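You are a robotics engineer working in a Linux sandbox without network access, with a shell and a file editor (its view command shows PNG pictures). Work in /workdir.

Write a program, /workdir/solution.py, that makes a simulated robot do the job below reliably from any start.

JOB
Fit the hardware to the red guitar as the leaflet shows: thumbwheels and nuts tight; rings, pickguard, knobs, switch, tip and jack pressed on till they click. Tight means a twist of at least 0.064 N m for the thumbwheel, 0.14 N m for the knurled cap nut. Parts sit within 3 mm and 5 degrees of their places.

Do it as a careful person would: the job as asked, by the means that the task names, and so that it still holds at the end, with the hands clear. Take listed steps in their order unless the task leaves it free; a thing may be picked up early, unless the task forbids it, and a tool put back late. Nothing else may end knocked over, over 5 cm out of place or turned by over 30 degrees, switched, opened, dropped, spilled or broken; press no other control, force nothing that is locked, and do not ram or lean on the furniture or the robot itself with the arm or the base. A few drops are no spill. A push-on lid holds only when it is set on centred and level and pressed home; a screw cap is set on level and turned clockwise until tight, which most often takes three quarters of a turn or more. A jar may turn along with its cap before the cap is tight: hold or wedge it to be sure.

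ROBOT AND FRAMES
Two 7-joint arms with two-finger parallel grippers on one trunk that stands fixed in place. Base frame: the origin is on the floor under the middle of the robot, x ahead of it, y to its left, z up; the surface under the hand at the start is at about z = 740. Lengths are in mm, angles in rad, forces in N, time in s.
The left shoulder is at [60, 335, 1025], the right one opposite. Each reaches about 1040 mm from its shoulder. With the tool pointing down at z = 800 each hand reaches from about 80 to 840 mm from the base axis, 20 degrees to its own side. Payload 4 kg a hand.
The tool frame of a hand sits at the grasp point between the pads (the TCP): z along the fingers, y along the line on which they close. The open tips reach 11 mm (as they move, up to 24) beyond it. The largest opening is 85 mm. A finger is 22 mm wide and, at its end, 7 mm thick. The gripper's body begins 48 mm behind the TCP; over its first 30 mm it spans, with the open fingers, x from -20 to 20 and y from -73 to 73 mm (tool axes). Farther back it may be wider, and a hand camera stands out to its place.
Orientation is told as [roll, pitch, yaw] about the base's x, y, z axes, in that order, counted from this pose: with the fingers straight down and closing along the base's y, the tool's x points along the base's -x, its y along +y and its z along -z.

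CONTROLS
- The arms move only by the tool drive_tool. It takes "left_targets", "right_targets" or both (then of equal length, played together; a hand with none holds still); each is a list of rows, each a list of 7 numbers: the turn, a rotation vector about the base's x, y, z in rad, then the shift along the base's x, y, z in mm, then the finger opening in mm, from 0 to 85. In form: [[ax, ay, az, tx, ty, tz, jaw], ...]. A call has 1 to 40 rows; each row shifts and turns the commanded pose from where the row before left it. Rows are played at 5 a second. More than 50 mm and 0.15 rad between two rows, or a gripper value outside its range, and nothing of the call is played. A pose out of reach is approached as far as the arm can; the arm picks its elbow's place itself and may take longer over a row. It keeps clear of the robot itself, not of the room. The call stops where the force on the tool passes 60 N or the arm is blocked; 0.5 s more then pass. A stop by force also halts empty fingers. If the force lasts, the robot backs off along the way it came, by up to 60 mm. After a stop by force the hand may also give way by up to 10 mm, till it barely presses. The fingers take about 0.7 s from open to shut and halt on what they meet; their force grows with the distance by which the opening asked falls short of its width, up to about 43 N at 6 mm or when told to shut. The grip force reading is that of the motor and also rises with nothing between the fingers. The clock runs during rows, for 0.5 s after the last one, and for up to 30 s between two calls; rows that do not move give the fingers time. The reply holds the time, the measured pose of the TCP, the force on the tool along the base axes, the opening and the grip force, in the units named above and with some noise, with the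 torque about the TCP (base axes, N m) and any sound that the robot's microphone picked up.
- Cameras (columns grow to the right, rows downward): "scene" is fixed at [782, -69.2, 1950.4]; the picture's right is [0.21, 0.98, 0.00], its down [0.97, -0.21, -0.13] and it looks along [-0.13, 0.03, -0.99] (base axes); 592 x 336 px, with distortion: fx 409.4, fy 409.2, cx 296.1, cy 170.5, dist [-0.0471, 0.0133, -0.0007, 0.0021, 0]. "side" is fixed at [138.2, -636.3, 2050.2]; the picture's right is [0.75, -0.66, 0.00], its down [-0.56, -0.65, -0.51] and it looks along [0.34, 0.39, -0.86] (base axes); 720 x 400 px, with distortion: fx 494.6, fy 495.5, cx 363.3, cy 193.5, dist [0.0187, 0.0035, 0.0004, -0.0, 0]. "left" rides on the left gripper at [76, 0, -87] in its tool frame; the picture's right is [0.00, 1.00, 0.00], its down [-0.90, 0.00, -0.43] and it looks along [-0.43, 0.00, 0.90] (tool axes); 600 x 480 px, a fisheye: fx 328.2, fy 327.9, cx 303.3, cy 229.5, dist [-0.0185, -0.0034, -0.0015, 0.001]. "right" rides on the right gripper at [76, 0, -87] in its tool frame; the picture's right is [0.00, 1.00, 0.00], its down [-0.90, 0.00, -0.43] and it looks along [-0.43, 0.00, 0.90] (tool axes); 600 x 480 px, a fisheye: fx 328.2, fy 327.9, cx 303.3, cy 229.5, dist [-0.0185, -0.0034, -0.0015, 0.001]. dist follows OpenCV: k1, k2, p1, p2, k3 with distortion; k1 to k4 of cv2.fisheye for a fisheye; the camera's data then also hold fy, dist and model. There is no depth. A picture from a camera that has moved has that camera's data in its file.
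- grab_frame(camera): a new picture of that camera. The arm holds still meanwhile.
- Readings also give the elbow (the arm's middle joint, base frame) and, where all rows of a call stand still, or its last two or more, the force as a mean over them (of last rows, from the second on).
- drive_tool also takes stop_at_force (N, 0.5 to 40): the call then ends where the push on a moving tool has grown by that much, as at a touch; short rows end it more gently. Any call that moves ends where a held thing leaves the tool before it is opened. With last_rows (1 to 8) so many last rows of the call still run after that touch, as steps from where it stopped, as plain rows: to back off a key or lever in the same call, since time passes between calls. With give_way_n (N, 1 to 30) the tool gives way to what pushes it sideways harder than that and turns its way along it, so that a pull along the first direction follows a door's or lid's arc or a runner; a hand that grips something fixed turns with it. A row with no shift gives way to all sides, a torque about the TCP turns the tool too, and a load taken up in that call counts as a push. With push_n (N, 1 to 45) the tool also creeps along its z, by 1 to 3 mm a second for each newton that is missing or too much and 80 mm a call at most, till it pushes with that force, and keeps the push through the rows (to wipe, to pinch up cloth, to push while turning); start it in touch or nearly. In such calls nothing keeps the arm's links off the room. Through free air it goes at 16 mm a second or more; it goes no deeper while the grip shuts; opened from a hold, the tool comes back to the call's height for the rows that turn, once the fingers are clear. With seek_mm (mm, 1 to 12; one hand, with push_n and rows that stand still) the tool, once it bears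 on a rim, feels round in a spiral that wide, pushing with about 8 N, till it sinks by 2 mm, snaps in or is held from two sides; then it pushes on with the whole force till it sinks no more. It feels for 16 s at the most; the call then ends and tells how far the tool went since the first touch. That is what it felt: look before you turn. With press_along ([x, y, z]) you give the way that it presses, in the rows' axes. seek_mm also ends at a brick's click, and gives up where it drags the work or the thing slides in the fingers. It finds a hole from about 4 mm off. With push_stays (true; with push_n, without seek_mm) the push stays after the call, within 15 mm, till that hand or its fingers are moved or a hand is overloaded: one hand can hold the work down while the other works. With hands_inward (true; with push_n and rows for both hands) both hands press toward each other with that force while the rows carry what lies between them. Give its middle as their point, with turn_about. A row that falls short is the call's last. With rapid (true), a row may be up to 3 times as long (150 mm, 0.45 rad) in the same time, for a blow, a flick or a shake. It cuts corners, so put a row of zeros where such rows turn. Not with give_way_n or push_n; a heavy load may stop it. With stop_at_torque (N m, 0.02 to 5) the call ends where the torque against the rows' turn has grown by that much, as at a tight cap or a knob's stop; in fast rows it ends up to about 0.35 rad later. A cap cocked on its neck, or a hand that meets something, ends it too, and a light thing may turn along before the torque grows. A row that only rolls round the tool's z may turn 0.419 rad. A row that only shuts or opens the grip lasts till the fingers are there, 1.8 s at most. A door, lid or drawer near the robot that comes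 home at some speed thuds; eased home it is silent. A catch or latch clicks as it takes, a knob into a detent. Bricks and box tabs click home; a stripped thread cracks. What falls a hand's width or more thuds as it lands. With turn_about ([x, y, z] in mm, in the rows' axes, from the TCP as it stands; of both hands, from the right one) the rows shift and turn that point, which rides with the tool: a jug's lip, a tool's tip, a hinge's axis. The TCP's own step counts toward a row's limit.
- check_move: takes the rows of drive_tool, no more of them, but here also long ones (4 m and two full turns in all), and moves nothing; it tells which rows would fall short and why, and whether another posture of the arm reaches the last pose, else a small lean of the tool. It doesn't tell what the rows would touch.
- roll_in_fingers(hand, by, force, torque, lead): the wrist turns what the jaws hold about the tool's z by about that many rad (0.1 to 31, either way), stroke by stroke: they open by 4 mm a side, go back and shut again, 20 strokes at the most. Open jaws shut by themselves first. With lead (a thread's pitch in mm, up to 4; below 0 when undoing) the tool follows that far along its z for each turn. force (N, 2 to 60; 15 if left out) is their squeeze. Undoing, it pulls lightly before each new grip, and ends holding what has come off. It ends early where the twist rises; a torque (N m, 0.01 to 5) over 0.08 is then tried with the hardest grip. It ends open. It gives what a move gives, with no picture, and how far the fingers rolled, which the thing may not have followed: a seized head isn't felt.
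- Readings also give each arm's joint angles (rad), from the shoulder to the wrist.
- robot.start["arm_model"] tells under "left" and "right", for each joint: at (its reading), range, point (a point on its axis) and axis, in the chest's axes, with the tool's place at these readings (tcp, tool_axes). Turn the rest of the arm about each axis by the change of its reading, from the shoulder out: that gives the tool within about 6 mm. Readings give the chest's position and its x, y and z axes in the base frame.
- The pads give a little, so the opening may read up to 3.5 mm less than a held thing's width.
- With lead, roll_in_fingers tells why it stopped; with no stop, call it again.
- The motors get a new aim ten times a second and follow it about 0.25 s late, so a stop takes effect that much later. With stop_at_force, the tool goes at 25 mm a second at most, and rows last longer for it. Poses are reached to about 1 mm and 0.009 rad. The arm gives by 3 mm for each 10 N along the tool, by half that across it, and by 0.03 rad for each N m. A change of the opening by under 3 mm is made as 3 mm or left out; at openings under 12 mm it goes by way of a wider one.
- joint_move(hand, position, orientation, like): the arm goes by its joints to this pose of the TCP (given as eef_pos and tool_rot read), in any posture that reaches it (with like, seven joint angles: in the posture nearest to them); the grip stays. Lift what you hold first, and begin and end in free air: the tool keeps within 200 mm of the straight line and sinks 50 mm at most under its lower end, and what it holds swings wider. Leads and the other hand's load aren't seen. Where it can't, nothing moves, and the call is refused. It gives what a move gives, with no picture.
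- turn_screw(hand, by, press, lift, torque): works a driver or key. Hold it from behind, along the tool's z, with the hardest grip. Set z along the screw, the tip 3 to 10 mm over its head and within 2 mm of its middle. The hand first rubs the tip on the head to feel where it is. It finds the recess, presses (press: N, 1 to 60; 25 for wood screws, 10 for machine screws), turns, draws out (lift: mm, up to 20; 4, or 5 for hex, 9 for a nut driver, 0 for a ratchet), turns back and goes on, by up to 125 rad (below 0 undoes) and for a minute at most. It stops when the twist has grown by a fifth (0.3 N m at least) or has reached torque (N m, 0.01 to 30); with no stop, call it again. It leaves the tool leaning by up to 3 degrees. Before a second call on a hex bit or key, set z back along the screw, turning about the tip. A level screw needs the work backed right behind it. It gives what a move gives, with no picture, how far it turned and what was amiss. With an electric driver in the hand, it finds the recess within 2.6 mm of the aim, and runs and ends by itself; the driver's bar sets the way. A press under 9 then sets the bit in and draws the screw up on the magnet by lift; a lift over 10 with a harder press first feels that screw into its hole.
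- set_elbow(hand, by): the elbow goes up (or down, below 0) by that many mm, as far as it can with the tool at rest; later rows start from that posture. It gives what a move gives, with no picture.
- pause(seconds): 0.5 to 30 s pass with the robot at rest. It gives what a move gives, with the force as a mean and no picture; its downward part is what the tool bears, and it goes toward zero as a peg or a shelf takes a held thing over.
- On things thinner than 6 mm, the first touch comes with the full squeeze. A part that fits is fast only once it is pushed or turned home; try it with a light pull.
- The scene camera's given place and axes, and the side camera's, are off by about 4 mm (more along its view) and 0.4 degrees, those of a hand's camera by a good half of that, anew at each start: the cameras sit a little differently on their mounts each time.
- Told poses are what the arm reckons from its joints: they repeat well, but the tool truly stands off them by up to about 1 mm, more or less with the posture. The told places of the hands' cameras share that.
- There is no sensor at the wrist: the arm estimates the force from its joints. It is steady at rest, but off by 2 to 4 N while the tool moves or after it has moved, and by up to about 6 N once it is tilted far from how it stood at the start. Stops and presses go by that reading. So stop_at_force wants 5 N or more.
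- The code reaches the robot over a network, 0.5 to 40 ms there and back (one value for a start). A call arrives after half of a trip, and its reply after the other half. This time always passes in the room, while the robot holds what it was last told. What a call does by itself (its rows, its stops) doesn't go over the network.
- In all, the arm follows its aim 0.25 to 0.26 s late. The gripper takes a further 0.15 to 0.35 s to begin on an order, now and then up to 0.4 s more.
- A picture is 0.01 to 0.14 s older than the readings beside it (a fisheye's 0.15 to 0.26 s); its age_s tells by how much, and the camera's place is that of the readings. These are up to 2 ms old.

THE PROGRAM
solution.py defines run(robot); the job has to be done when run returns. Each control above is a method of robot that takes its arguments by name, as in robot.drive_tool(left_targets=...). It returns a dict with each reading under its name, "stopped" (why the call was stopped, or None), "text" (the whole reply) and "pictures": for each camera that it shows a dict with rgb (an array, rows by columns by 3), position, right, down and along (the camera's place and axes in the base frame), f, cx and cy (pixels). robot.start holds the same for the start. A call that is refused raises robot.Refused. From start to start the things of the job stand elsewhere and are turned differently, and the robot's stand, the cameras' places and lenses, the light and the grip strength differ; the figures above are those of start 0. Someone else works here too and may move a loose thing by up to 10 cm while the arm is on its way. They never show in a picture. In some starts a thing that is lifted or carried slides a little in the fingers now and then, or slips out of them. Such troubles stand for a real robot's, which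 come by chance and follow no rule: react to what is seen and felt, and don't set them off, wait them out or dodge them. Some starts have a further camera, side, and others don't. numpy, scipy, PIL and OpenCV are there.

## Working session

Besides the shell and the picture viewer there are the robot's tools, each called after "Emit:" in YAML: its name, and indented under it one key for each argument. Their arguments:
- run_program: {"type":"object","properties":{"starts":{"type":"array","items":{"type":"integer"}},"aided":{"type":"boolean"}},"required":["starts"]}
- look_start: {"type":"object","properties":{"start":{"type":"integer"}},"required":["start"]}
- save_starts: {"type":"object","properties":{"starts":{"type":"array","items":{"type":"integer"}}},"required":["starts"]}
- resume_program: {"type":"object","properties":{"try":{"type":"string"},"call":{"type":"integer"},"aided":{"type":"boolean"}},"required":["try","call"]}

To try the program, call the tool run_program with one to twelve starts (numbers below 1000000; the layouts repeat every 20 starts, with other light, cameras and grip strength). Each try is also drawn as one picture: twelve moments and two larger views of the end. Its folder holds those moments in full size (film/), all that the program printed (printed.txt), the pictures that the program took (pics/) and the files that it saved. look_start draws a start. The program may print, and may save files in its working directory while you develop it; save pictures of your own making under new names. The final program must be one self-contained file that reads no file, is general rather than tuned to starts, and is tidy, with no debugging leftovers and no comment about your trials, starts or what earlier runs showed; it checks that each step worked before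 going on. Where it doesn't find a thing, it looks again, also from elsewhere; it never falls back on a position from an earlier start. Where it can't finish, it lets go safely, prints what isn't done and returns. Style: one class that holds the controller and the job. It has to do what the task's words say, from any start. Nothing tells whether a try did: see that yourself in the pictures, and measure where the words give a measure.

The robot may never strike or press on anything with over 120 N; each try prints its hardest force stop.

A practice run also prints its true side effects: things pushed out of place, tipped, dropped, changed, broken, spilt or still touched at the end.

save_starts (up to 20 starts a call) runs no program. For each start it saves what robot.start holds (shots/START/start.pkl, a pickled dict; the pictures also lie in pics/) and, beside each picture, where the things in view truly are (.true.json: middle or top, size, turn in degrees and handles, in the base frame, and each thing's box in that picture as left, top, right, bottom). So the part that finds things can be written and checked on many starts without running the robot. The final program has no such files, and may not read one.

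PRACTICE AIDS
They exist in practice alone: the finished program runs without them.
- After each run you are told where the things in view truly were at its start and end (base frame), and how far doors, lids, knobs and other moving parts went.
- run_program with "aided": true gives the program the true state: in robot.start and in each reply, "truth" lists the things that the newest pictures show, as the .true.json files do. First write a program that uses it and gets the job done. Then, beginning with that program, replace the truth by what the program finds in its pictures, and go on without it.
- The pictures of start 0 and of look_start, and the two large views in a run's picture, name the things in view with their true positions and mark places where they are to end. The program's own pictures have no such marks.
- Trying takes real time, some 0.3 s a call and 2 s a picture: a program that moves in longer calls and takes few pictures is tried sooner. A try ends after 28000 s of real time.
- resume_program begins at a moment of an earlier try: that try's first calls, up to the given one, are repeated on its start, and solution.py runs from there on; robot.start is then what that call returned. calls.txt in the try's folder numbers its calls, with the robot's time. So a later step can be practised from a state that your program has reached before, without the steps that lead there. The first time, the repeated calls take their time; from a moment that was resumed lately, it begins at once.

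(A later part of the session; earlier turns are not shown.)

```bash
cd /workdir && cat src/e_plan.py
```

```text
# Planning. A scene holds cells over the table with the heights of all that stands on them.

def scene_of(cells, heights):
    def widened(by):
        return cv2.dilate(np.maximum(heights, TABLE), round_patch(2 * round(by / cells.step) + 1))
    return SimpleNamespace(cells=cells, heights=heights, near=widened(2), wide=widened(6))


def stamp(heights, cells, solids, pose):
    """Raises the heights to the tops of some solids; one that slopes is taken slice by slice."""
    for solid in solids:
        corners = carry(pose, solid.corners)
        for z in np.unique(np.r_[np.arange(corners[:, 2].min(), corners[:, 2].max(), 3), corners[:, 2].max()]):
            upper = corners[corners[:, 2] > z - 3]
            outline = cv2.convexHull(upper[:, :2].astype(np.float32))[:, 0]
            low = np.maximum((outline.min(0) - cells.low) // cells.step, 0).astype(int)
            window = heights[low[0]:low[0] + 100, low[1]:low[1] + 100]
            local = SimpleNamespace(low=cells.low + low * cells.step, step=cells.step)
            if window.size:
                np.maximum(window, fill(np.full(window.shape, -np.inf, np.float32), local, outline, z), out=window)


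@lru_cache
def hand_points(opening, closed):
    """Points on the pads, all along their way from an opening to a narrower one, and on the rest of the hand."""
    rim = np.array([(x, -z) for side in (1, -1) for x, z in (
        (2 * side, 0), (6 * side, 0), (9.5 * side, 1.5), (11 * side, 5), (11 * side, 12), (11 * side, 22))])
    fingers = [(x, side * y, z + fingertip(max(2 * y - 13, closed)))
               for y in np.linspace(closed / 2 + 1, opening / 2 + 6.5, 4) for side in (1, -1) for x, z in rim]
    fingers += [(x, side * (opening / 2 + out), fingertip(opening) - back)
                for x in (-8, 0, 8) for side in (1, -1) for out, back in ((10, 6), (14, 14), (15, 25))]
    body = linkage(opening)[2:]
    body = [s for s in body if s.high > 8] + [
        prism(oblong(44, 84), -100, -64), prism(circle(90, corners=12), -310, -104),
        prism(oblong(26, 40, -43), -125, -84), prism(oblong(34, 30, 82), -118, -84),
        prism(oblong(40, 96, 62), -175, -130)]
    return np.array(fingers), np.vstack([np.vstack([s.corners, edge_points(s, 22)[:, :3]]) for s in body])


def placed(poses, points):
    return points @ np.swapaxes(poses[..., :3, :3], -1, -2) + poses[..., None, :3, 3]


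def room(scene, poses, points, wide=False):
    """How far points that ride with some poses stay above the scene."""
    points = placed(poses, points)
    return (points[..., 2] - look_up(scene.wide if wide else scene.near, scene.cells, points)).min(-1)


def hand_room(scene, poses, opening, closed, wide=False):
    fingers, body = hand_points(round(opening), round(closed))
    return np.minimum(room(scene, poses, fingers, wide), room(scene, poses, body, True) - 5)


def orientations(yaws, pitches, rolls=(0.0,)):
    return np.array([tool((0, 0, 0), yaw, pitch) @ frame(axes=turn((roll, 0, 0)))
                     for yaw in yaws for pitch in pitches for roll in rolls])


def moved_to(poses, places):
    poses = np.broadcast_to(poses, np.broadcast_shapes(poses.shape, (*places.shape[:-1], 4, 4))).copy()
    poses[..., :3, 3] = places
    return poses


def all_round(count):
    return np.arange(count) * 2 * PI / count


def squeezed(hold, pose, hand_pose):
    """A part's pose in the tool frame once the pads have turned it to their faces and brought it to the middle."""
    held = inverse(hand_pose) @ pose
    if hold.across is None:
        swing = least_turn(held[:3, 2], unit(held[:3, 2] * (1, 0, 1)))
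    else:
        swing = least_turn(held[:3, hold.across], np.array([0, np.sign(held[1, hold.across]), 0]))
    middle = carry(held, hold.middle)
    return frame(middle * (1, 0, 1), turn(swing)) @ frame(-middle) @ held


def closing_yaws(hold, pose):
    """The yaws at which a hand closes squarely on a part."""
    if hold.across is None and tilt_of(pose) % (PI - 0.3) < 0.3:
        return all_round(36)
    line = pose[:3, hold.across] if hold.across is not None else np.cross(UP, pose[:3, 2])
    return np.arctan2(line[1], line[0]) + np.array([PI / 2, -PI / 2])


def seatings(hand, name, held, seat, scene):
    """Hand poses that bring a held part to its seat, and what each costs."""
    repeats, width = KINDS[name].repeats, KINDS[name].grips[0].width
    turns = np.arange(0, 2 * PI - 0.01, repeats or PI / 18)
    poses = np.array([seat @ level(0, 0, 0, yaw) @ inverse(held) for yaw in turns])
    raised = poses + frame((0, 0, 3)) - np.eye(4)
    blocked = np.where(hand_room(scene, raised, width + 7, width) < 0, np.inf, 0)
    return poses, strain(hand, poses, 50) + blocked + 0.3 * (hand_room(scene, raised, width + 7, width, True) < 0)


def plan_fitting(hand, name, pose, seat, scene):
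    """The best grasp with which a hand takes an upright part straight to its seat, or None.

    Without a pose, it only tells whether the hand can reach the seat."""
    hold, plans = KINDS[name].grips[0], []
    for pitch in (0,) if FITS[name].torque else (0, -0.2, 0.2):
        rise = KINDS[name].tips + 6 * abs(np.sin(pitch)) + 5 * (1 - np.cos(pitch))
        lowest = np.r_[hold.middle[:2], rise]
        for yaw in closing_yaws(hold, np.eye(4))[:1 if hold.across is None else 2]:
            inward = tool(lowest, yaw, pitch) @ frame((0, 0, -fingertip(hold.width)))
            cost = seatings(hand, name, inverse(inward), seat, scene)[1].min() + 4 * abs(pitch)
            if pose is None:
                plans.append(SimpleNamespace(cost=cost))
                continue
            turns = all_round(36) if hold.across is None else [0.0]
            poses = np.array([pose @ level(0, 0, 0, by) @ inward for by in turns])
            for spare in (14, 8):
                opening = min(hold.width + spare, 85)
                costs = cost + strain(hand, poses, 70) + 0.1 * (14 - spare) + tightness(scene, poses, opening, hold.width)
                plans.append(SimpleNamespace(cost=costs.min(), hand=hand, hold=hold, opening=opening,
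                                             grasp=inverse(pose) @ poses[costs.argmin()]))
    return min((plan for plan in plans if np.isfinite(plan.cost)), key=lambda plan: plan.cost, default=None)


def tightness(scene, poses, opening, closed):
    """What it costs that a grasp comes close to other things; infinite if it would touch them."""
    return (np.where(hand_room(scene, poses, opening, closed) < 0.7, np.inf, 0)
            + 0.5 * (hand_room(scene, poses, opening, closed, True) < 0.7))


def grasps(hand, hold, pose, scene, askew):
    """Hand poses that could take a part as it lies, with their openings and costs, the best of each orientation."""
    yaws = closing_yaws(hold, pose)
    if len(yaws) == 2:
        yaws = (yaws[:, None] + ((0, -0.2, 0.2, -0.4, 0.4) if askew else (0,))).ravel()
    else:
        yaws = yaws[::2]
    turned = orientations(yaws, np.radians(np.arange(-60, 51, 7.5)), (0, -0.17, 0.17) if askew else (0,))
    line = turned[:, :3, 1] @ pose[:3, 2 if hold.across is None else hold.across]
    off = np.abs(np.arcsin(line)) if hold.across is None else np.arccos(np.minimum(np.abs(line), 1))
    tip, middle = fingertip(hold.width), carry(pose, hold.middle)
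    bites = np.array([(x, 0, tip - z) for x in (0, -3, 3, -6, 6, -9, 9) for z in np.arange(-3, 12, 1.5)])
    for axes, skew in zip(turned, off):
        poses = moved_to(axes, middle - bites @ axes[:3, :3].T)
        if skew > 0.5 or np.isinf(strain(hand, poses[5], 70)):
            continue
        x, _, z = np.moveaxis(bites[:, None] + (carry(pose, hold.patch) - middle) @ axes[:3, :3], -1, 0)
        corner = np.stack([np.abs(x) - 6, z - tip + 5])
        depth = 5 - np.linalg.norm(np.maximum(corner, 0), axis=0) - np.minimum(corner.max(0), 0)
        cover = np.clip((depth - 0.5) / 2.5, 0, 1).mean(1)
        clear = placed(inverse(pose) @ poses, hand_points(round(hold.width), round(hold.width))[0])[..., 2].min(1)
        keep = (cover > 0.3) & (clear > hold.above)
        if keep.any():
            costs = 2.5 * (1 - cover) + 0.03 * np.abs(bites[:, 0]) + 3 * skew + 0.5 * tilt_of(axes @ frame(
                axes=POINTING_DOWN)) ** 2 + strain(hand, poses[5], 70)
            yield poses[keep], costs[keep], hold.width + 30 * np.tan(skew)


def plan_moves(hand, name, pose, scene, lean, askew):
    """Grasps, the best first, with which a hand can take a part and set it down on a flat top at some tilt."""
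    shape, plans = SHAPES[name], []
    for rank, hold in enumerate(KINDS[name].grips):
        for poses, costs, width in grasps(hand, hold, pose, scene, askew):
            held = np.array([squeezed(hold, pose, p) for p in poses[:1]])[0]
            rest = laid_down(name, held, lean)
            if rest is None:
                continue
            helds = moved_to(held, held[:3, 3] - (poses[:, :3, 3] - poses[0, :3, 3]) @ poses[0, :3, :3])
            puts = rest @ np.linalg.inv(helds)
            fingers, body = hand_points(round(hold.width + 8), round(hold.width))
            drops = np.maximum(1.2 - placed(puts, fingers)[..., 2].min(1), 0)
            if placed(puts[0], body)[:, 2].min() < 8:
                continue
            costs = costs + np.where(drops > 4, np.inf, 0.3 * drops) + 0.4 * rank + 0.5 * tilt_of(
                puts[0] @ frame(axes=POINTING_DOWN)) ** 2
            for spare in (14, 8):
                opening = min(width + spare, 85)
                total = costs + 0.1 * (14 - spare) + tightness(scene, poses, opening, hold.width)
                best = total.argmin()
                if np.isfinite(total[best]):
                    plans.append(SimpleNamespace(
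                        cost=total[best], hand=hand, hold=hold, opening=opening, grasp=inverse(pose) @ poses[best],
                        held=helds[best], rest=shifted(rest, drops[best] * UP)))
    return sorted(plans, key=lambda plan: plan.cost)


def laid_down(name, held, lean):
    """How a held part lies at a tilt on a flat top at the origin with the closing line level, or None."""
    line = held[1, :3]
    if lean and abs(line[2]) > 0.1:
        return None
    choices = [frame(axes=turn(side * lean * line)) for side in (1, -1)]
    rest = min(choices, key=lambda choice: (choice @ inverse(held))[2, 2])
    if KINDS[name].repeats and 0 < lean < PI and abs(line[1]) < 0.9:
        return None
    skin = carry(rest, SHAPES[name].skin)
    return shifted(rest, -np.r_[carry(rest, SHAPES[name].middle)[:2], skin[:, 2].min()])


def spots(hand, name, hold, held, rest, scene, near, helper):
    """Free, flat places, the best first, where a hand can set a part down within easy reach of a helper hand."""
    cells, width = scene.cells, hold.width
    places = np.dstack([cells.places, scene.heights])[5::10, 5::10].reshape(-1, 3)
    places = places[np.isin(places[:, 2], (TABLE, TABLE + BOARD, TABLE + BODY))]
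    away = np.linalg.norm(places[:, :2] - (60, 335 * SIDE[helper]), axis=1)
    places, away = places[(away > 330) & (away < 715)], away[(away > 330) & (away < 715)]
    outline = cv2.convexHull(carry(rest, SHAPES[name].skin)[:, :2].astype(np.float32))[:, 0]
    rim = along_outline(outline, 5)[0]
    turns = np.array([level(0, 0, 0, yaw) for yaw in all_round(24)])
    frames = moved_to(turns, places[:, None]).reshape(-1, 4, 4)
    costs = np.repeat(0.002 * np.linalg.norm(places - near, axis=1) + 0.5 * ((away - 520) / 190) ** 4
                      + 0.5 * (places[:, 2] == TABLE + BODY), len(turns))
    costs += strain(hand, frames @ rest @ inverse(held), 70)
    for margin, cost in ((-6, np.inf), (0, np.inf), (6, np.inf), (12, np.inf), (20, 0.3), (28, 0.2), (38, 0.1)):
        frames, costs = frames[np.isfinite(costs)], costs[np.isfinite(costs)]
        points = placed(frames, np.pad(rim + margin * unit(rim), ((0, 0), (0, 1))))
        costs += np.where((look_up(scene.heights, cells, points) != points[..., 2]).any(1), cost, 0)
    order = np.argsort(costs)[:1500]
    poses, costs = frames[order] @ rest, costs[order]
    costs += tightness(scene, poses @ inverse(held), width + 10, width)
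    return [poses[i] for i in np.argsort(costs) if np.isfinite(costs[i])]


def best_fitting(name, pose, seat, scene):
    """The best plan of either hand to fit a part as it lies, or None."""
    if tilt_of(pose) > 0.01:
        return None
    plans = [plan_fitting(hand, name, pose, seat, scene) for hand in SIDE]
    return min(filter(None, plans), key=lambda plan: plan.cost - 0.001 * SIDE[plan.hand] * pose[1, 3], default=None)


def plan_staging(name, pose, seat, scene, skip):
    """A grasp and a place that bring a part closer to being fitted: upright if may be, else less overturned."""
    fitters = [(plan.cost, hand) for hand in SIDE if (plan := plan_fitting(hand, name, None, seat, scene))]
    hands = sorted(SIDE, key=lambda hand: -SIDE[hand] * pose[1, 3])
    leans = [lean for lean in KINDS[name].lies if lean < tilt_of(pose) + 0.45]
    for lean in leans:
        for askew in (False, True):
            for hand in hands:
                helpers = [hand] if lean else [h for cost, h in sorted((c + 1.5 * (h != hand), h) for c, h in fitters)]
                plans = plan_moves(hand, name, pose, scene, lean, askew)
                for plan in (plans[skip % len(plans):] + plans)[:min(len(plans), 4)] if plans else ():
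                    for helper in helpers + [hand] * (hand not in helpers):
                        for plan.spot in spots(hand, name, plan.hold, plan.held, plan.rest, scene, pose[:3, 3], helper)[:60:6]:
                            if helper not in helpers or leads_on(helper, name, plan.spot, seat, scene):
                                return plan
    return None


def leads_on(hand, name, pose, seat, scene):
    """Whether a hand could go on with a part that lies so."""
    tilt = tilt_of(pose)
    if tilt < 0.01:
        return bool(plan_fitting(hand, name, pose, seat, scene))
    return any(plan_moves(hand, name, pose, scene, lean, False) for lean in KINDS[name].lies if lean < tilt - 0.45)


def within_reach(hand, poses):
    far, bend, _ = posture(hand, poses)
    return bool(np.all((far > 280) & (far < 728) & (bend < 2.0)))


def plan_route(hand, start, goal, twist, scene, points):
    """The corners of a low way between two poses on which some points that ride with the hand pass over all things."""
    routes = []
    for limit in (np.inf, 700, 620, 540, 460, 380):
        first, second = (shifted(pose, (min(limit - pose[0, 3], 0), 0, 0)) for pose in (start, goal))
        poses = np.vstack([way_between(hand, a, b, twist, 20) for a, b in ((start, first), (first, second), (second, goal))])
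        lowest = placed(poses, points)[..., 2].min(1)
        height = (poses[:, 2, 3] + np.maximum(15 - room(scene, poses, points, True), TABLE + BODY + 12 - lowest)).max()
        poses[:, 2, 3] = np.maximum(poses[:, 2, 3], height)
        detour = length(first - start) + length(second - goal)
        corners = [shifted(pose, max(height - pose[2, 3], 0) * UP) for pose in (start, first, second, goal)]
        routes.append((height + 0.2 * detour + 300 * (not within_reach(hand, poses)), corners))
        if routes[-1][0] < TABLE + 130:
            break
    return min(routes, key=lambda route: route[0])[1]


def plan_view(hand, point, heading, distance, mount, scene):
    """A hand pose from which its camera sees a point from about a heading and a distance, or None."""
    wanted = np.array([0.55 * np.cos(heading), 0.55 * np.sin(heading), 0.835])
    turned = orientations(all_round(24), (-0.5, -0.25, 0, 0.25, 0.5))
    poses, costs = [], []
    for angle in (0.0, 0.22, 0.45):
        back = turned[:, :3, :3] @ (np.sin(angle), 0, -np.cos(angle))
        line = point + back[:, None] * np.arange(20, 121, 20)[:, None]
        hidden = (line[..., 2] < look_up(scene.heights, scene.cells, line)).any(1)
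        for further in (0, 25, 60, 110):
            poses.append(moved_to(turned, point + (distance + further) * back - turned[:, :3, :3] @ mount[:3, 3]))
            costs.append(3 * np.linalg.norm(back - wanted, axis=1) + 0.015 * further + 2 * hidden + 0.6 * abs(angle - 0.3)
                         + turned[:, 2, 2] + strain(hand, poses[-1], 30))
    poses, costs = np.vstack(poses), np.concatenate(costs)
    for batch in np.array_split(np.argsort(costs), 24):
        free = np.isfinite(costs[batch]) & (hand_room(scene, poses[batch], 85, 85, True) > 14)
        if free.any():
            return poses[batch[free.argmax()]]
    return None
```

```bash
cd /workdir && cat src/c_parts.py src/b_see.py
```

```text
# The things of the job. A part's frame stands in the middle of its underside. The guitar's lies on its top,
# with x toward the tail and y toward the long horn.

TABLE = 740.0
BOARD = 8.0
BODY = 44.0
HOLLOW = 18.0


def disc(diameter, low, high, paint, bevel=(0, 0), x=0.0, y=0.0):
    return prism(circle(diameter, x, y, 24 if diameter > 8 else 12), low, high, paint, bevel)


def dot(diameter, z, paint, x=0.0, y=0.0, facing=1):
    return circle(diameter, x, y, 12), z, facing, paint


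def pickup_model(wide, paint, rows):
    return model([prism(oblong(wide - 0.4, 69.5, radii=1.5), 0, 30, paint, (1.2, 1.2))],
                 [dot(4.8, 30.2, "steel", x, 10.2 * (i - 2.5)) for x in rows for i in range(6)], 2.5)


def bores(diameter, top, places):
    return [dot(diameter, z, "bore", 0, y, facing) for y in places for z, facing in ((top, 1), (0, -1))]


SHAPES = {
    "thumbwheel": model([disc(17.8, 0, 8, "steel", (0.8, 0.8))], bores(5.4, 8, [0]), 1.5),
    "saddle bridge": model(
        [prism(oblong(13.6, 89.6), 0, 10.4, "gold")]
        + [prism(oblong(6, 8, 0, 10 * (i - 2.5)), 10.4, 13.6, "steel", (0, 0.7)) for i in range(6)],
        bores(5.9, 10.4, (-37, 37))),
    "tailpiece bar": model(
        [prism(oblong(18.8, 105.6), 0, 12, "gold"), prism(oblong(17, 57, radii=1.5), 12, 16.5, "gold", (0, 1.5))],
        bores(7.1, 12, (-41, 41))),
    "cap nut": model([disc(20.8, 0, 14, "gold", (0.5, 1.2))], [dot(6.5, 0, "bore", facing=-1)], 1.5),
    "twin-coil pickup": pickup_model(38, "black", (-9, 9)),
    "slim pickup": pickup_model(18, "cream", (0,)),
    "covered pickup": pickup_model(38, "gold", (-9, 9)),
    "pickup ring": model(
        [prism(oblong(47, 90, radii=1), 0, 7.5, "cream", hole=oblong(39.4, 71.5))],
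        [dot(3.9, 7.5, "gold", x, y) for x in (-18.2, 18.2) for y in (-40.7, 40.7)], 2.5),
    "pickguard": model(
        [prism(rounded([(-51.2, 17), (-59.2, -11.8), (-41.2, -32.6), (30, -32.6), (56.1, -6), (56.2, 17)],
                       (2, 5, 12, 15, 5, 2)), 9, 11.5, "cream")] + [disc(14, 0, 9, "cream", x=x) for x in (-36.5, 36.5)],
        [dot(6, 11.5, "gold", x) for x in (-36.5, 36.5)], 2.5),
    "control plate": model(
        [prism(oblong(149.4, 31.6, radii=(15.7, 15.7, 7.4, 7.4)), 14, 17, "gold")]
        + [disc(d, low, high, paint, x=x) for x in (-50, 0, 50)
           for d, low, high, paint in ((23, 0, 14, "mirror"), (12.3, 17, 20, "steel"), (6, 20, 32.5, "steel"))],
        spacing=2.5),
    "control knob": model([disc(21.6, 0, 17, "black", (0.5, 1.5))],
                          [dot(14, 17.3, "gold"), dot(6.5, 0, "bore", facing=-1)], 1.5),
    "jack": model([disc(18.4, 0, 16, "mirror"), disc(29.8, 16, 18.3, "gold"), disc(16.8, 18.3, 27.4, "gold")],
                  [dot(5.8, 27.4, "bore")], 1.5),
    "switch": model([disc(20.4, 0, 16, "mirror"), disc(33.9, 16, 19, "cream"), disc(15.6, 19, 28, "gold"),
                     disc(4, 28, 39, "steel", (0, 0.7))], spacing=1.5),
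    "switch tip": model([disc(12.6, 0, 20, "orange", (0.3, 3.5))], [dot(4.6, 0, "bore", facing=-1)], 1.2),
}


def grip(width, across, low, high, middle=0.0, above=-np.inf):
    """Faces to hold a part by: across its x (0) or y (1) or round (None), with the pads no lower than above."""
    patch = np.array([(0.0, middle, z) for z in np.linspace(low, high, 9)])
    if across is not None:
        patch = np.vstack([patch + along * np.eye(3)[1 - across] for along in (-7, 0, 7)])
    return SimpleNamespace(width=width, across=across, patch=patch, middle=patch.mean(0), above=above)


def kind(count, repeats, lies, tips, *grips):
    """repeats is the turn after which a part looks the same, lies the tilts at which it may have fallen over.

    It is fitted with the first of its grips, the fingertips as high above its underside as tips says."""
    return SimpleNamespace(count=count, repeats=repeats, lies=(0,) + lies, tips=tips, grips=grips)


ANY_WAY = (PI / 2, PI)
BY_ENDS = grip(69.5, 1, 2, 28)
KINDS = {
    "thumbwheel": kind(2, 0, (PI / 2,), 1.7, grip(17.8, None, 0.5, 7.5)),
    "saddle bridge": kind(1, PI, ANY_WAY, 2.5, grip(13.6, 0, 0, 10.4)),
    "tailpiece bar": kind(1, PI, ANY_WAY, 2.5, grip(18.8, 0, 0, 12)),
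    "cap nut": kind(2, 0, ANY_WAY, 6.5, grip(20.8, None, 0.5, 13)),
    "twin-coil pickup": kind(1, PI, ANY_WAY, 20.5, grip(37.6, 0, 10, 29), BY_ENDS),
    "slim pickup": kind(1, PI, ANY_WAY, 20.5, grip(17.6, 0, 10, 29), BY_ENDS),
    "covered pickup": kind(1, PI, ANY_WAY, 20.5, grip(37.6, 0, 10, 29), BY_ENDS),
    "pickup ring": kind(2, PI, (PI,), 1.7, grip(47, 0, 0, 7.5)),
    "pickguard": kind(1, 2 * PI, (PI,), 5, grip(49.6, 1, 9, 11.5, -7.8)),
    "control plate": kind(1, 2 * PI, (), 12, grip(31.6, 1, 14, 17), grip(6, None, 21, 32, above=21)),
    "control knob": kind(3, 0, ANY_WAY, 5, grip(21.6, None, 0.5, 15.5)),
    "jack": kind(1, 0, (1.23, 2.19, PI), 19.7, grip(16.8, None, 19, 27.4, above=19.3), grip(29.8, None, 16, 18.3)),
    "switch": kind(1, 0, (1.17, 2.21), 20.4, grip(15.6, None, 20, 28, above=20), grip(33.9, None, 16, 19)),
    "switch tip": kind(1, 0, ANY_WAY, 6, grip(12.6, None, 3, 17)),
}



def fitting(entry, rest, torque=0.0, click=None):
    """How a part goes on: it engages at entry and comes to rest at rest, both above its seat.

    Then it is screwed down to a torque, or pressed till it clicks; click is the opening at which the
    fingertips can press on it from above."""
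    return SimpleNamespace(entry=entry, rest=rest, torque=torque, click=click)


FITS = {
    "thumbwheel": fitting(22.8, 2.8, torque=0.14),
    "saddle bridge": fitting(14.8, 0),
    "tailpiece bar": fitting(20, 0),
    "cap nut": fitting(8, 6.2, torque=0.22),
    "twin-coil pickup": fitting(18, 0),
    "slim pickup": fitting(18, 0),
    "covered pickup": fitting(18, 0),
    "pickup ring": fitting(12, 0.3, click=41),
    "pickguard": fitting(6, 1.3, click=0),
    "control plate": fitting(14, 2),
    "control knob": fitting(10.5, 1, click=0),
    "jack": fitting(16, 1.2, click=0),
    "switch": fitting(16, 1.2, click=17),
    "switch tip": fitting(11, 1, click=0),
}
PITCH = 1.0


def step(name, x, y, z, on=None):
    """A part's seat on the guitar, or on a part that was fitted before it."""
    return SimpleNamespace(name=name, seat=level(x, y, z), on=on)


STEPS = [
    step("thumbwheel", 70, 37, 0), step("thumbwheel", 70, -37, 0),
    step("saddle bridge", 70, 0, 8),
    step("tailpiece bar", 116, 0, 0),
    step("cap nut", 116, 41, 12), step("cap nut", 116, -41, 12),
    step("covered pickup", -90, 0, -18), step("slim pickup", -35, 0, -18), step("twin-coil pickup", 20, 0, -18),
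    step("pickup ring", -90, 0, 0), step("pickup ring", 20, 0, 0),
    step("pickguard", -72.5, -77, 0),
    step("control plate", 88, -111, -14),
    *(step("control knob", x, 0, 22, "control plate") for x in (-50, 0, 50)),
    step("jack", 170, -40, -16), step("switch", -130, 92, -16),
    step("switch tip", 0, 0, 28, "switch"),
]

CAVITIES = {
    "covered pickup": oblong(39.2, 71.2, -90, 0, 1.9),
    "slim pickup": oblong(19.2, 71.2, -35, 0, 1.9),
    "twin-coil pickup": oblong(39.2, 71.2, 20, 0, 1.9),
    "control plate": oblong(125.1, 25.2, 88, -111, (12.5, 12.5, 6.2, 6.2)),
    "switch": oblong(21.6, 21.6, -130, 92, (10.7, 10.7, 5.2, 5.2)),
    "jack": oblong(19.6, 19.6, 170, -40, (9.7, 9.7, 5.2, 5.2)),
}
NECK_POCKET = oblong(64, 62, -147, 0)
POSTS = [disc(d, 0, high, "gold", (0, 1), x, side * y)
         for d, high, x, y in ((5.1, 22.8, 70, 37), (5.9, 20, 116, 41)) for side in (1, -1)]
PEGS = [disc(4.8, 0, 6, "gold", (0, 0.7), x, -77) for x in (-109, -36)]
GUITAR_OUTLINE = np.array([
    (-208, 92), (-203, 108), (-185, 120), (-160, 129), (-130, 132), (-100, 129), (-65, 119), (-35, 114), (-5, 119),
    (20, 132), (50, 149), (80, 158), (105, 159), (135, 150), (160, 132), (182, 101), (196, 60), (204, 10),
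    (204, -30), (199, -70), (187, -107), (165, -137), (135, -155), (100, -160), (70, -156), (40, -145), (0, -127),
    (-40, -118), (-80, -123), (-120, -128), (-150, -124), (-168, -112), (-173, -95), (-166, -73), (-156, -52),
    (-170, -30), (-172, 28), (-173, 53), (-183, 63), (-200, 75)], float)


def guitar_model(covered=()):
    """The edges of the bare body that stay in sight while the named parts cover their cavities."""
    return model(POSTS + PEGS, [(outline, 0, 1, None) for name, outline in CAVITIES.items() if name not in covered], 2.5)


# The gripper, in the tool frame

SIDEWAYS = frame(axes=[[1, 0, 0], [0, 0, -1], [0, 1, 0]])
EDGEWAYS = frame(axes=[[0, 0, 1], [1, 0, 0], [0, 1, 0]])


def fingertip(opening):
    """How far the fingers reach beyond the tool's centre point at an opening."""
    return np.sqrt(56.8 ** 2 - (opening / 2 - 5.5) ** 2) - 32


def pads(opening):
    outline = oblong(22, 37.5, 0, fingertip(opening) - 18.75, (0, 5, 5, 0))
    return [prism(outline, y, y + 6.55, "black", at=SIDEWAYS) for y in (opening / 2, -opening / 2 - 6.55)]


def linkage(opening):
    """Solids that enclose the gripper behind its pads."""
    y, z = opening / 2, fingertip(opening)
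    profiles = [
        (8, [(y + 6, z - 5), (y + 10, z - 6), (y + 14, z - 14), (y + 15, z - 40), (y + 6, z - 40)]),
        (14, [(y + 1, z - 38), (y + 9, z - 37), (y + 30, z - 43), (y + 34, z - 52), (y + 1, z - 52)]),
        (20, [(y + 3, z - 53), (y + 15, z - 53), (22, -77), (6, -77)]),
        (14, [(y + 20, z - 45), (y + 33, z - 46), (74, z - 72), (72, -95), (20, -95)]),
    ]
    solids = [prism(oblong(62, 84), -80, -64), prism(circle(90, corners=12), -150, -80)]
    for half, profile in profiles:
        for side in (1, -1):
            outline = cv2.convexHull((np.array(profile) * (side, 1)).astype(np.float32))[:, 0].astype(float)
            solids.append(prism(outline, -half, half, at=EDGEWAYS))
    return solids


def gripper_shade(view, hand_pose, opening):
    """Marks the pixels of a hand camera's view that neither the gripper nor the picture's rim spoils."""
    rows, columns = view.clear.shape
    clear = np.zeros((rows, columns), np.uint8)
    cv2.circle(clear, tuple(int(c) for c in view.centre), int(view.focal[0] * 0.99), 1, -1)
    cv2.rectangle(clear, (0, 0), (columns - 1, rows - 1), 0, 3)
    for solid in pads(opening) + linkage(opening):
        rim = along_outline(solid.outline, 3)[0]
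        points = np.vstack([carry(solid.at, np.c_[rim, np.full(len(rim), z)])
                            for z in np.linspace(solid.low, solid.high, 5)] + [solid.corners])
        points = carry(hand_pose, points)
        points = points[carry(view.into, points)[:, 2] > 3]
        if len(points):
            cv2.fillConvexPoly(clear, cv2.convexHull(np.round(project(view, points)).astype(np.int32)), 0)
    view.clear = cv2.erode(clear, np.ones((5, 5), np.uint8))


def camera_mount(views, told, opening):
    """Where a hand's camera truly sits, from the finger pads in several of its pictures."""
    view = SimpleNamespace(**vars(views[0]))
    view.image = np.median([v.image for v in views], 0).astype(np.float32)
    view.clear = np.ones_like(view.clear)
    place_view(view, told)
    shape = model(pads(opening), spacing=1.5)
    shape.edges[:, 12] = 0
    shape.edges = shape.edges[shape.edges[:, 2] > fingertip(opening) - 34]
    lever = np.eye(6)
    lever[3:, :3] = np.cross(told[:3, 3] - shape.middle, np.eye(3)).T
    spread = lever @ np.diag(np.repeat([0.004, 3.0], 3) ** 2) @ lever.T
    error, share = max((fit(shape, frame((x, y, 0)), [view, view], spread, (8, 5, 3, 2, 2), expected=np.eye(4))
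                        for x in (-4, 0, 4) for y in (-3, 0, 3)), key=lambda result: result[1])
    return inverse(error) @ told, share


# Pictures

def project(view, points):
    x, y, z = carry(view.into, points).T
    k = view.dist
    if view.fisheye:
        off = np.hypot(x, y)
        angle = np.arctan2(off, z)
        scale = angle * np.polyval([k[3], k[2], k[1], k[0], 1], angle ** 2) / np.maximum(off, 1e-9)
        flat = np.c_[x * scale, y * scale]
    else:
        x, y = x / np.maximum(z, 1), y / np.maximum(z, 1)
        off = np.minimum(x * x + y * y, 1.5)
        scale = np.polyval([k[4], k[1], k[0], 1], off)
        flat = np.c_[x * scale + 2 * k[2] * x * y + k[3] * (off + 2 * x * x),
                     y * scale + 2 * k[3] * x * y + k[2] * (off + 2 * y * y)]
    return flat * view.focal + view.centre


def rays_of(view, pixels):
    """Directions in the base frame of a hand camera's pixels."""
    flat = (np.asarray(pixels, float) - view.centre) / view.focal
    off = np.maximum(np.linalg.norm(flat, axis=1), 1e-9)
    angle, k = off, view.dist
    for _ in range(5):
        angle = off / np.polyval([k[3], k[2], k[1], k[0], 1], angle ** 2)
    return np.c_[flat * (np.sin(angle) / off)[:, None], np.cos(angle)] @ view.pose[:3, :3].T


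def on_height(view, pixels, z):
    rays, eye = rays_of(view, pixels), view.pose[:3, 3]
    return eye + rays * ((z - eye[2]) / np.minimum(rays[:, 2], -1e-3))[:, None]


def sample(image, pixels, smooth=True):
    """An image's values at an array of pixels; nought outside it."""
    flat = np.clip(pixels, -1e4, 1e4).astype(np.float32).reshape(-1, 2)
    padded = np.vstack([flat, np.zeros((-len(flat) % 256 or 256, 2), np.float32)]).reshape(-1, 256, 2)
    values = cv2.remap(image, padded, None, cv2.INTER_LINEAR if smooth else cv2.INTER_NEAREST)
    return values.reshape(-1, *image.shape[2:])[:len(flat)].reshape(*pixels.shape[:-1], *image.shape[2:])


def make_view(picture, correction=None):
    pose = frame(picture["position"], Rotation.from_matrix(
        np.array([picture["right"], picture["down"], picture["along"]]).T).as_matrix())
    view = SimpleNamespace(
        told=pose, image=cv2.GaussianBlur(picture["rgb"].astype(np.float32), (0, 0), 0.6),
        fisheye=picture.get("model") == "fisheye", dist=np.r_[picture.get("dist", ()), np.zeros(5)],
        focal=np.array([picture["f"], picture.get("fy", picture["f"])]),
        centre=np.array([picture["cx"], picture["cy"]]), clear=np.ones(picture["rgb"].shape[:2], np.uint8))
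    place_view(view, pose if correction is None else pose @ correction)
    return view


def place_view(view, pose):
    view.pose, view.into = pose, inverse(pose)


def visible_edges(shape, pose, view, others=()):
    """The numbers and places of a model's edge points that a view can show, and which lie on a contour."""
    eye = carry(inverse(pose), view.pose[:3, 3])
    rows = shape.edges
    to_eye = eye - rows[:, :3]
    first, second = np.sum(rows[:, 6:9] * to_eye, 1), np.sum(rows[:, 9:12] * to_eye, 1)
    contour = (first > 0) != (second > 0)
    index = np.flatnonzero(contour | ((first > 0) & (rows[:, 12] > 0)))
    far = np.linalg.norm(to_eye[index], axis=1)
    rays = -to_eye[index] / far[:, None]
    free = cast(shape.solids, eye, rays)[0] > far - 0.7
    for other, at in others:
        into = inverse(at) @ pose
        free &= cast(other.solids, carry(into, eye), rays @ into[:3, :3].T)[0] > far - 0.7
    index = index[free]
    rows, contour = rows[index], contour[index]
    shares = np.where(contour[:, None], np.abs(np.c_[second[index], first[index]]), 1)
    bulge = unit(shares[:, :1] * rows[:, 6:9] + shares[:, 1:] * rows[:, 9:12]) - rows[:, 6:9] - rows[:, 9:12]
    return index, carry(pose, rows[:, :3] + rows[:, 13:] * bulge), contour


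def seek_edges(shape, pose, view, reach, others=()):
    """Looks across each visible model edge, up to reach pixels, for the picture's edge."""
    index, points, contour = visible_edges(shape, pose, view, others)
    pixels = project(view, points)
    moves = np.stack([project(view, points + 0.1 * axis) - pixels for axis in np.eye(3)], -1) / 0.1
    way = np.einsum("nij,nj->ni", moves, shape.edges[index, 3:6] @ pose[:3, :3].T)
    across = unit(way)[:, ::-1] * (1, -1)
    outward = np.einsum("nij,nj->ni", moves, (shape.edges[index, 6:9] + shape.edges[index, 9:12]) @ pose[:3, :3].T)
    across *= np.where(np.sum(across * outward, 1) < 0, 1, -1)[:, None]
    steps = np.arange(-reach - 1.5, reach + 1.6, 0.5)
    lines = pixels[:, None] + across[:, None] * steps[:, None]
    keep = sample(view.clear, pixels, False) > 0
    colours = sample(view.image, lines[keep])
    change = np.linalg.norm(colours[:, 4:] - colours[:, :-4], axis=2)
    clear = sample(view.clear, lines[keep], False)
    before, here, after = change[:, :-2], change[:, 1:-1], change[:, 2:]
    peak = (here >= before) & (here > after) & (here > 7) & (clear[:, 3:-3] > 0)
    merit = peak * here / (here + 25)
    outside = np.maximum.accumulate(peak * np.clip(here / 20 - 0.5, 0, 1), axis=1)
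    merit[:, 1:] *= 1 - 0.6 * outside[:, :-1] * contour[keep, None]
    merit *= np.exp(-0.7 * (steps[3:-3] / reach) ** 2)
    rows, best = np.arange(len(merit)), merit.argmax(1)
    before, here, after = before[rows, best], here[rows, best], after[rows, best]
    offset = steps[3:-3][best] + 0.25 * np.clip((before - after) / np.minimum(before - 2 * here + after, -1e-6), -1, 1)
    mark = np.all(shape.edges[index, 6:9] == shape.edges[index, 9:12], 1)
    trust = np.where(mark & (reach > 3) & bool(shape.marks), 0.05, 1)
    return SimpleNamespace(
        index=index[keep], contour=contour[keep], points=points[keep], pixels=pixels[keep], across=across[keep],
        slope=np.einsum("ni,nij->nj", across[keep], moves[keep]), offset=offset,
        found=peak[rows, best] * here ** 2 / (here ** 2 + 22 ** 2),
        mark=mark[keep], worth=(np.where(contour | (shape.edges[index, 13] == 0), 1, 0.25) * trust)[keep])


def fit(shape, pose, views, spread, reaches=(6, 4, 3, 2, 2), others=(), expected=None):
    """Moves a model till its edges lie on the pictures' edges.

    spread says how far the pose may lie from the expected one: three turns and three shifts along the
    base's axes, or their 6 x 6 covariance. Returns the pose and the share of the edges that were found."""
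    expected = pose if expected is None else expected
    spread = np.asarray(spread, float)
    firmness = np.linalg.inv(spread) if spread.ndim == 2 else np.diag(spread ** -2.0)
    share = 0.0
    for reach in reaches:
        sought = [seek_edges(shape, pose, view, reach, others) for view in views]
        points, slope, offset, found, worth = (np.concatenate([getattr(edges, name) for edges in sought])
                                               for name in ("points", "slope", "offset", "found", "worth"))
        if len(points) < 8:
            return pose, 0.0
        middle = carry(pose, shape.middle)
        rate = np.c_[np.cross(points - middle, slope), slope]
        astray = np.r_[turn_of(pose @ inverse(expected)), middle - carry(expected, shape.middle)]
        step = np.zeros(6)
        for width in (reach, reach / 2, reach / 3, reach / 3):
            trust = 0.5 * found * worth / (1 + ((offset - rate @ step) / width) ** 2) ** 2
            step = np.linalg.solve(rate.T @ (rate * trust[:, None]) + firmness,
                                   rate.T @ (trust * offset) - firmness @ astray)
        pose = frame(middle + step[3:], turn(step[:3])) @ frame(-middle) @ pose
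        share = float(np.average(found * np.exp(-0.5 * ((offset - rate @ step) / 0.8) ** 2), weights=worth))
    return pose, share
```

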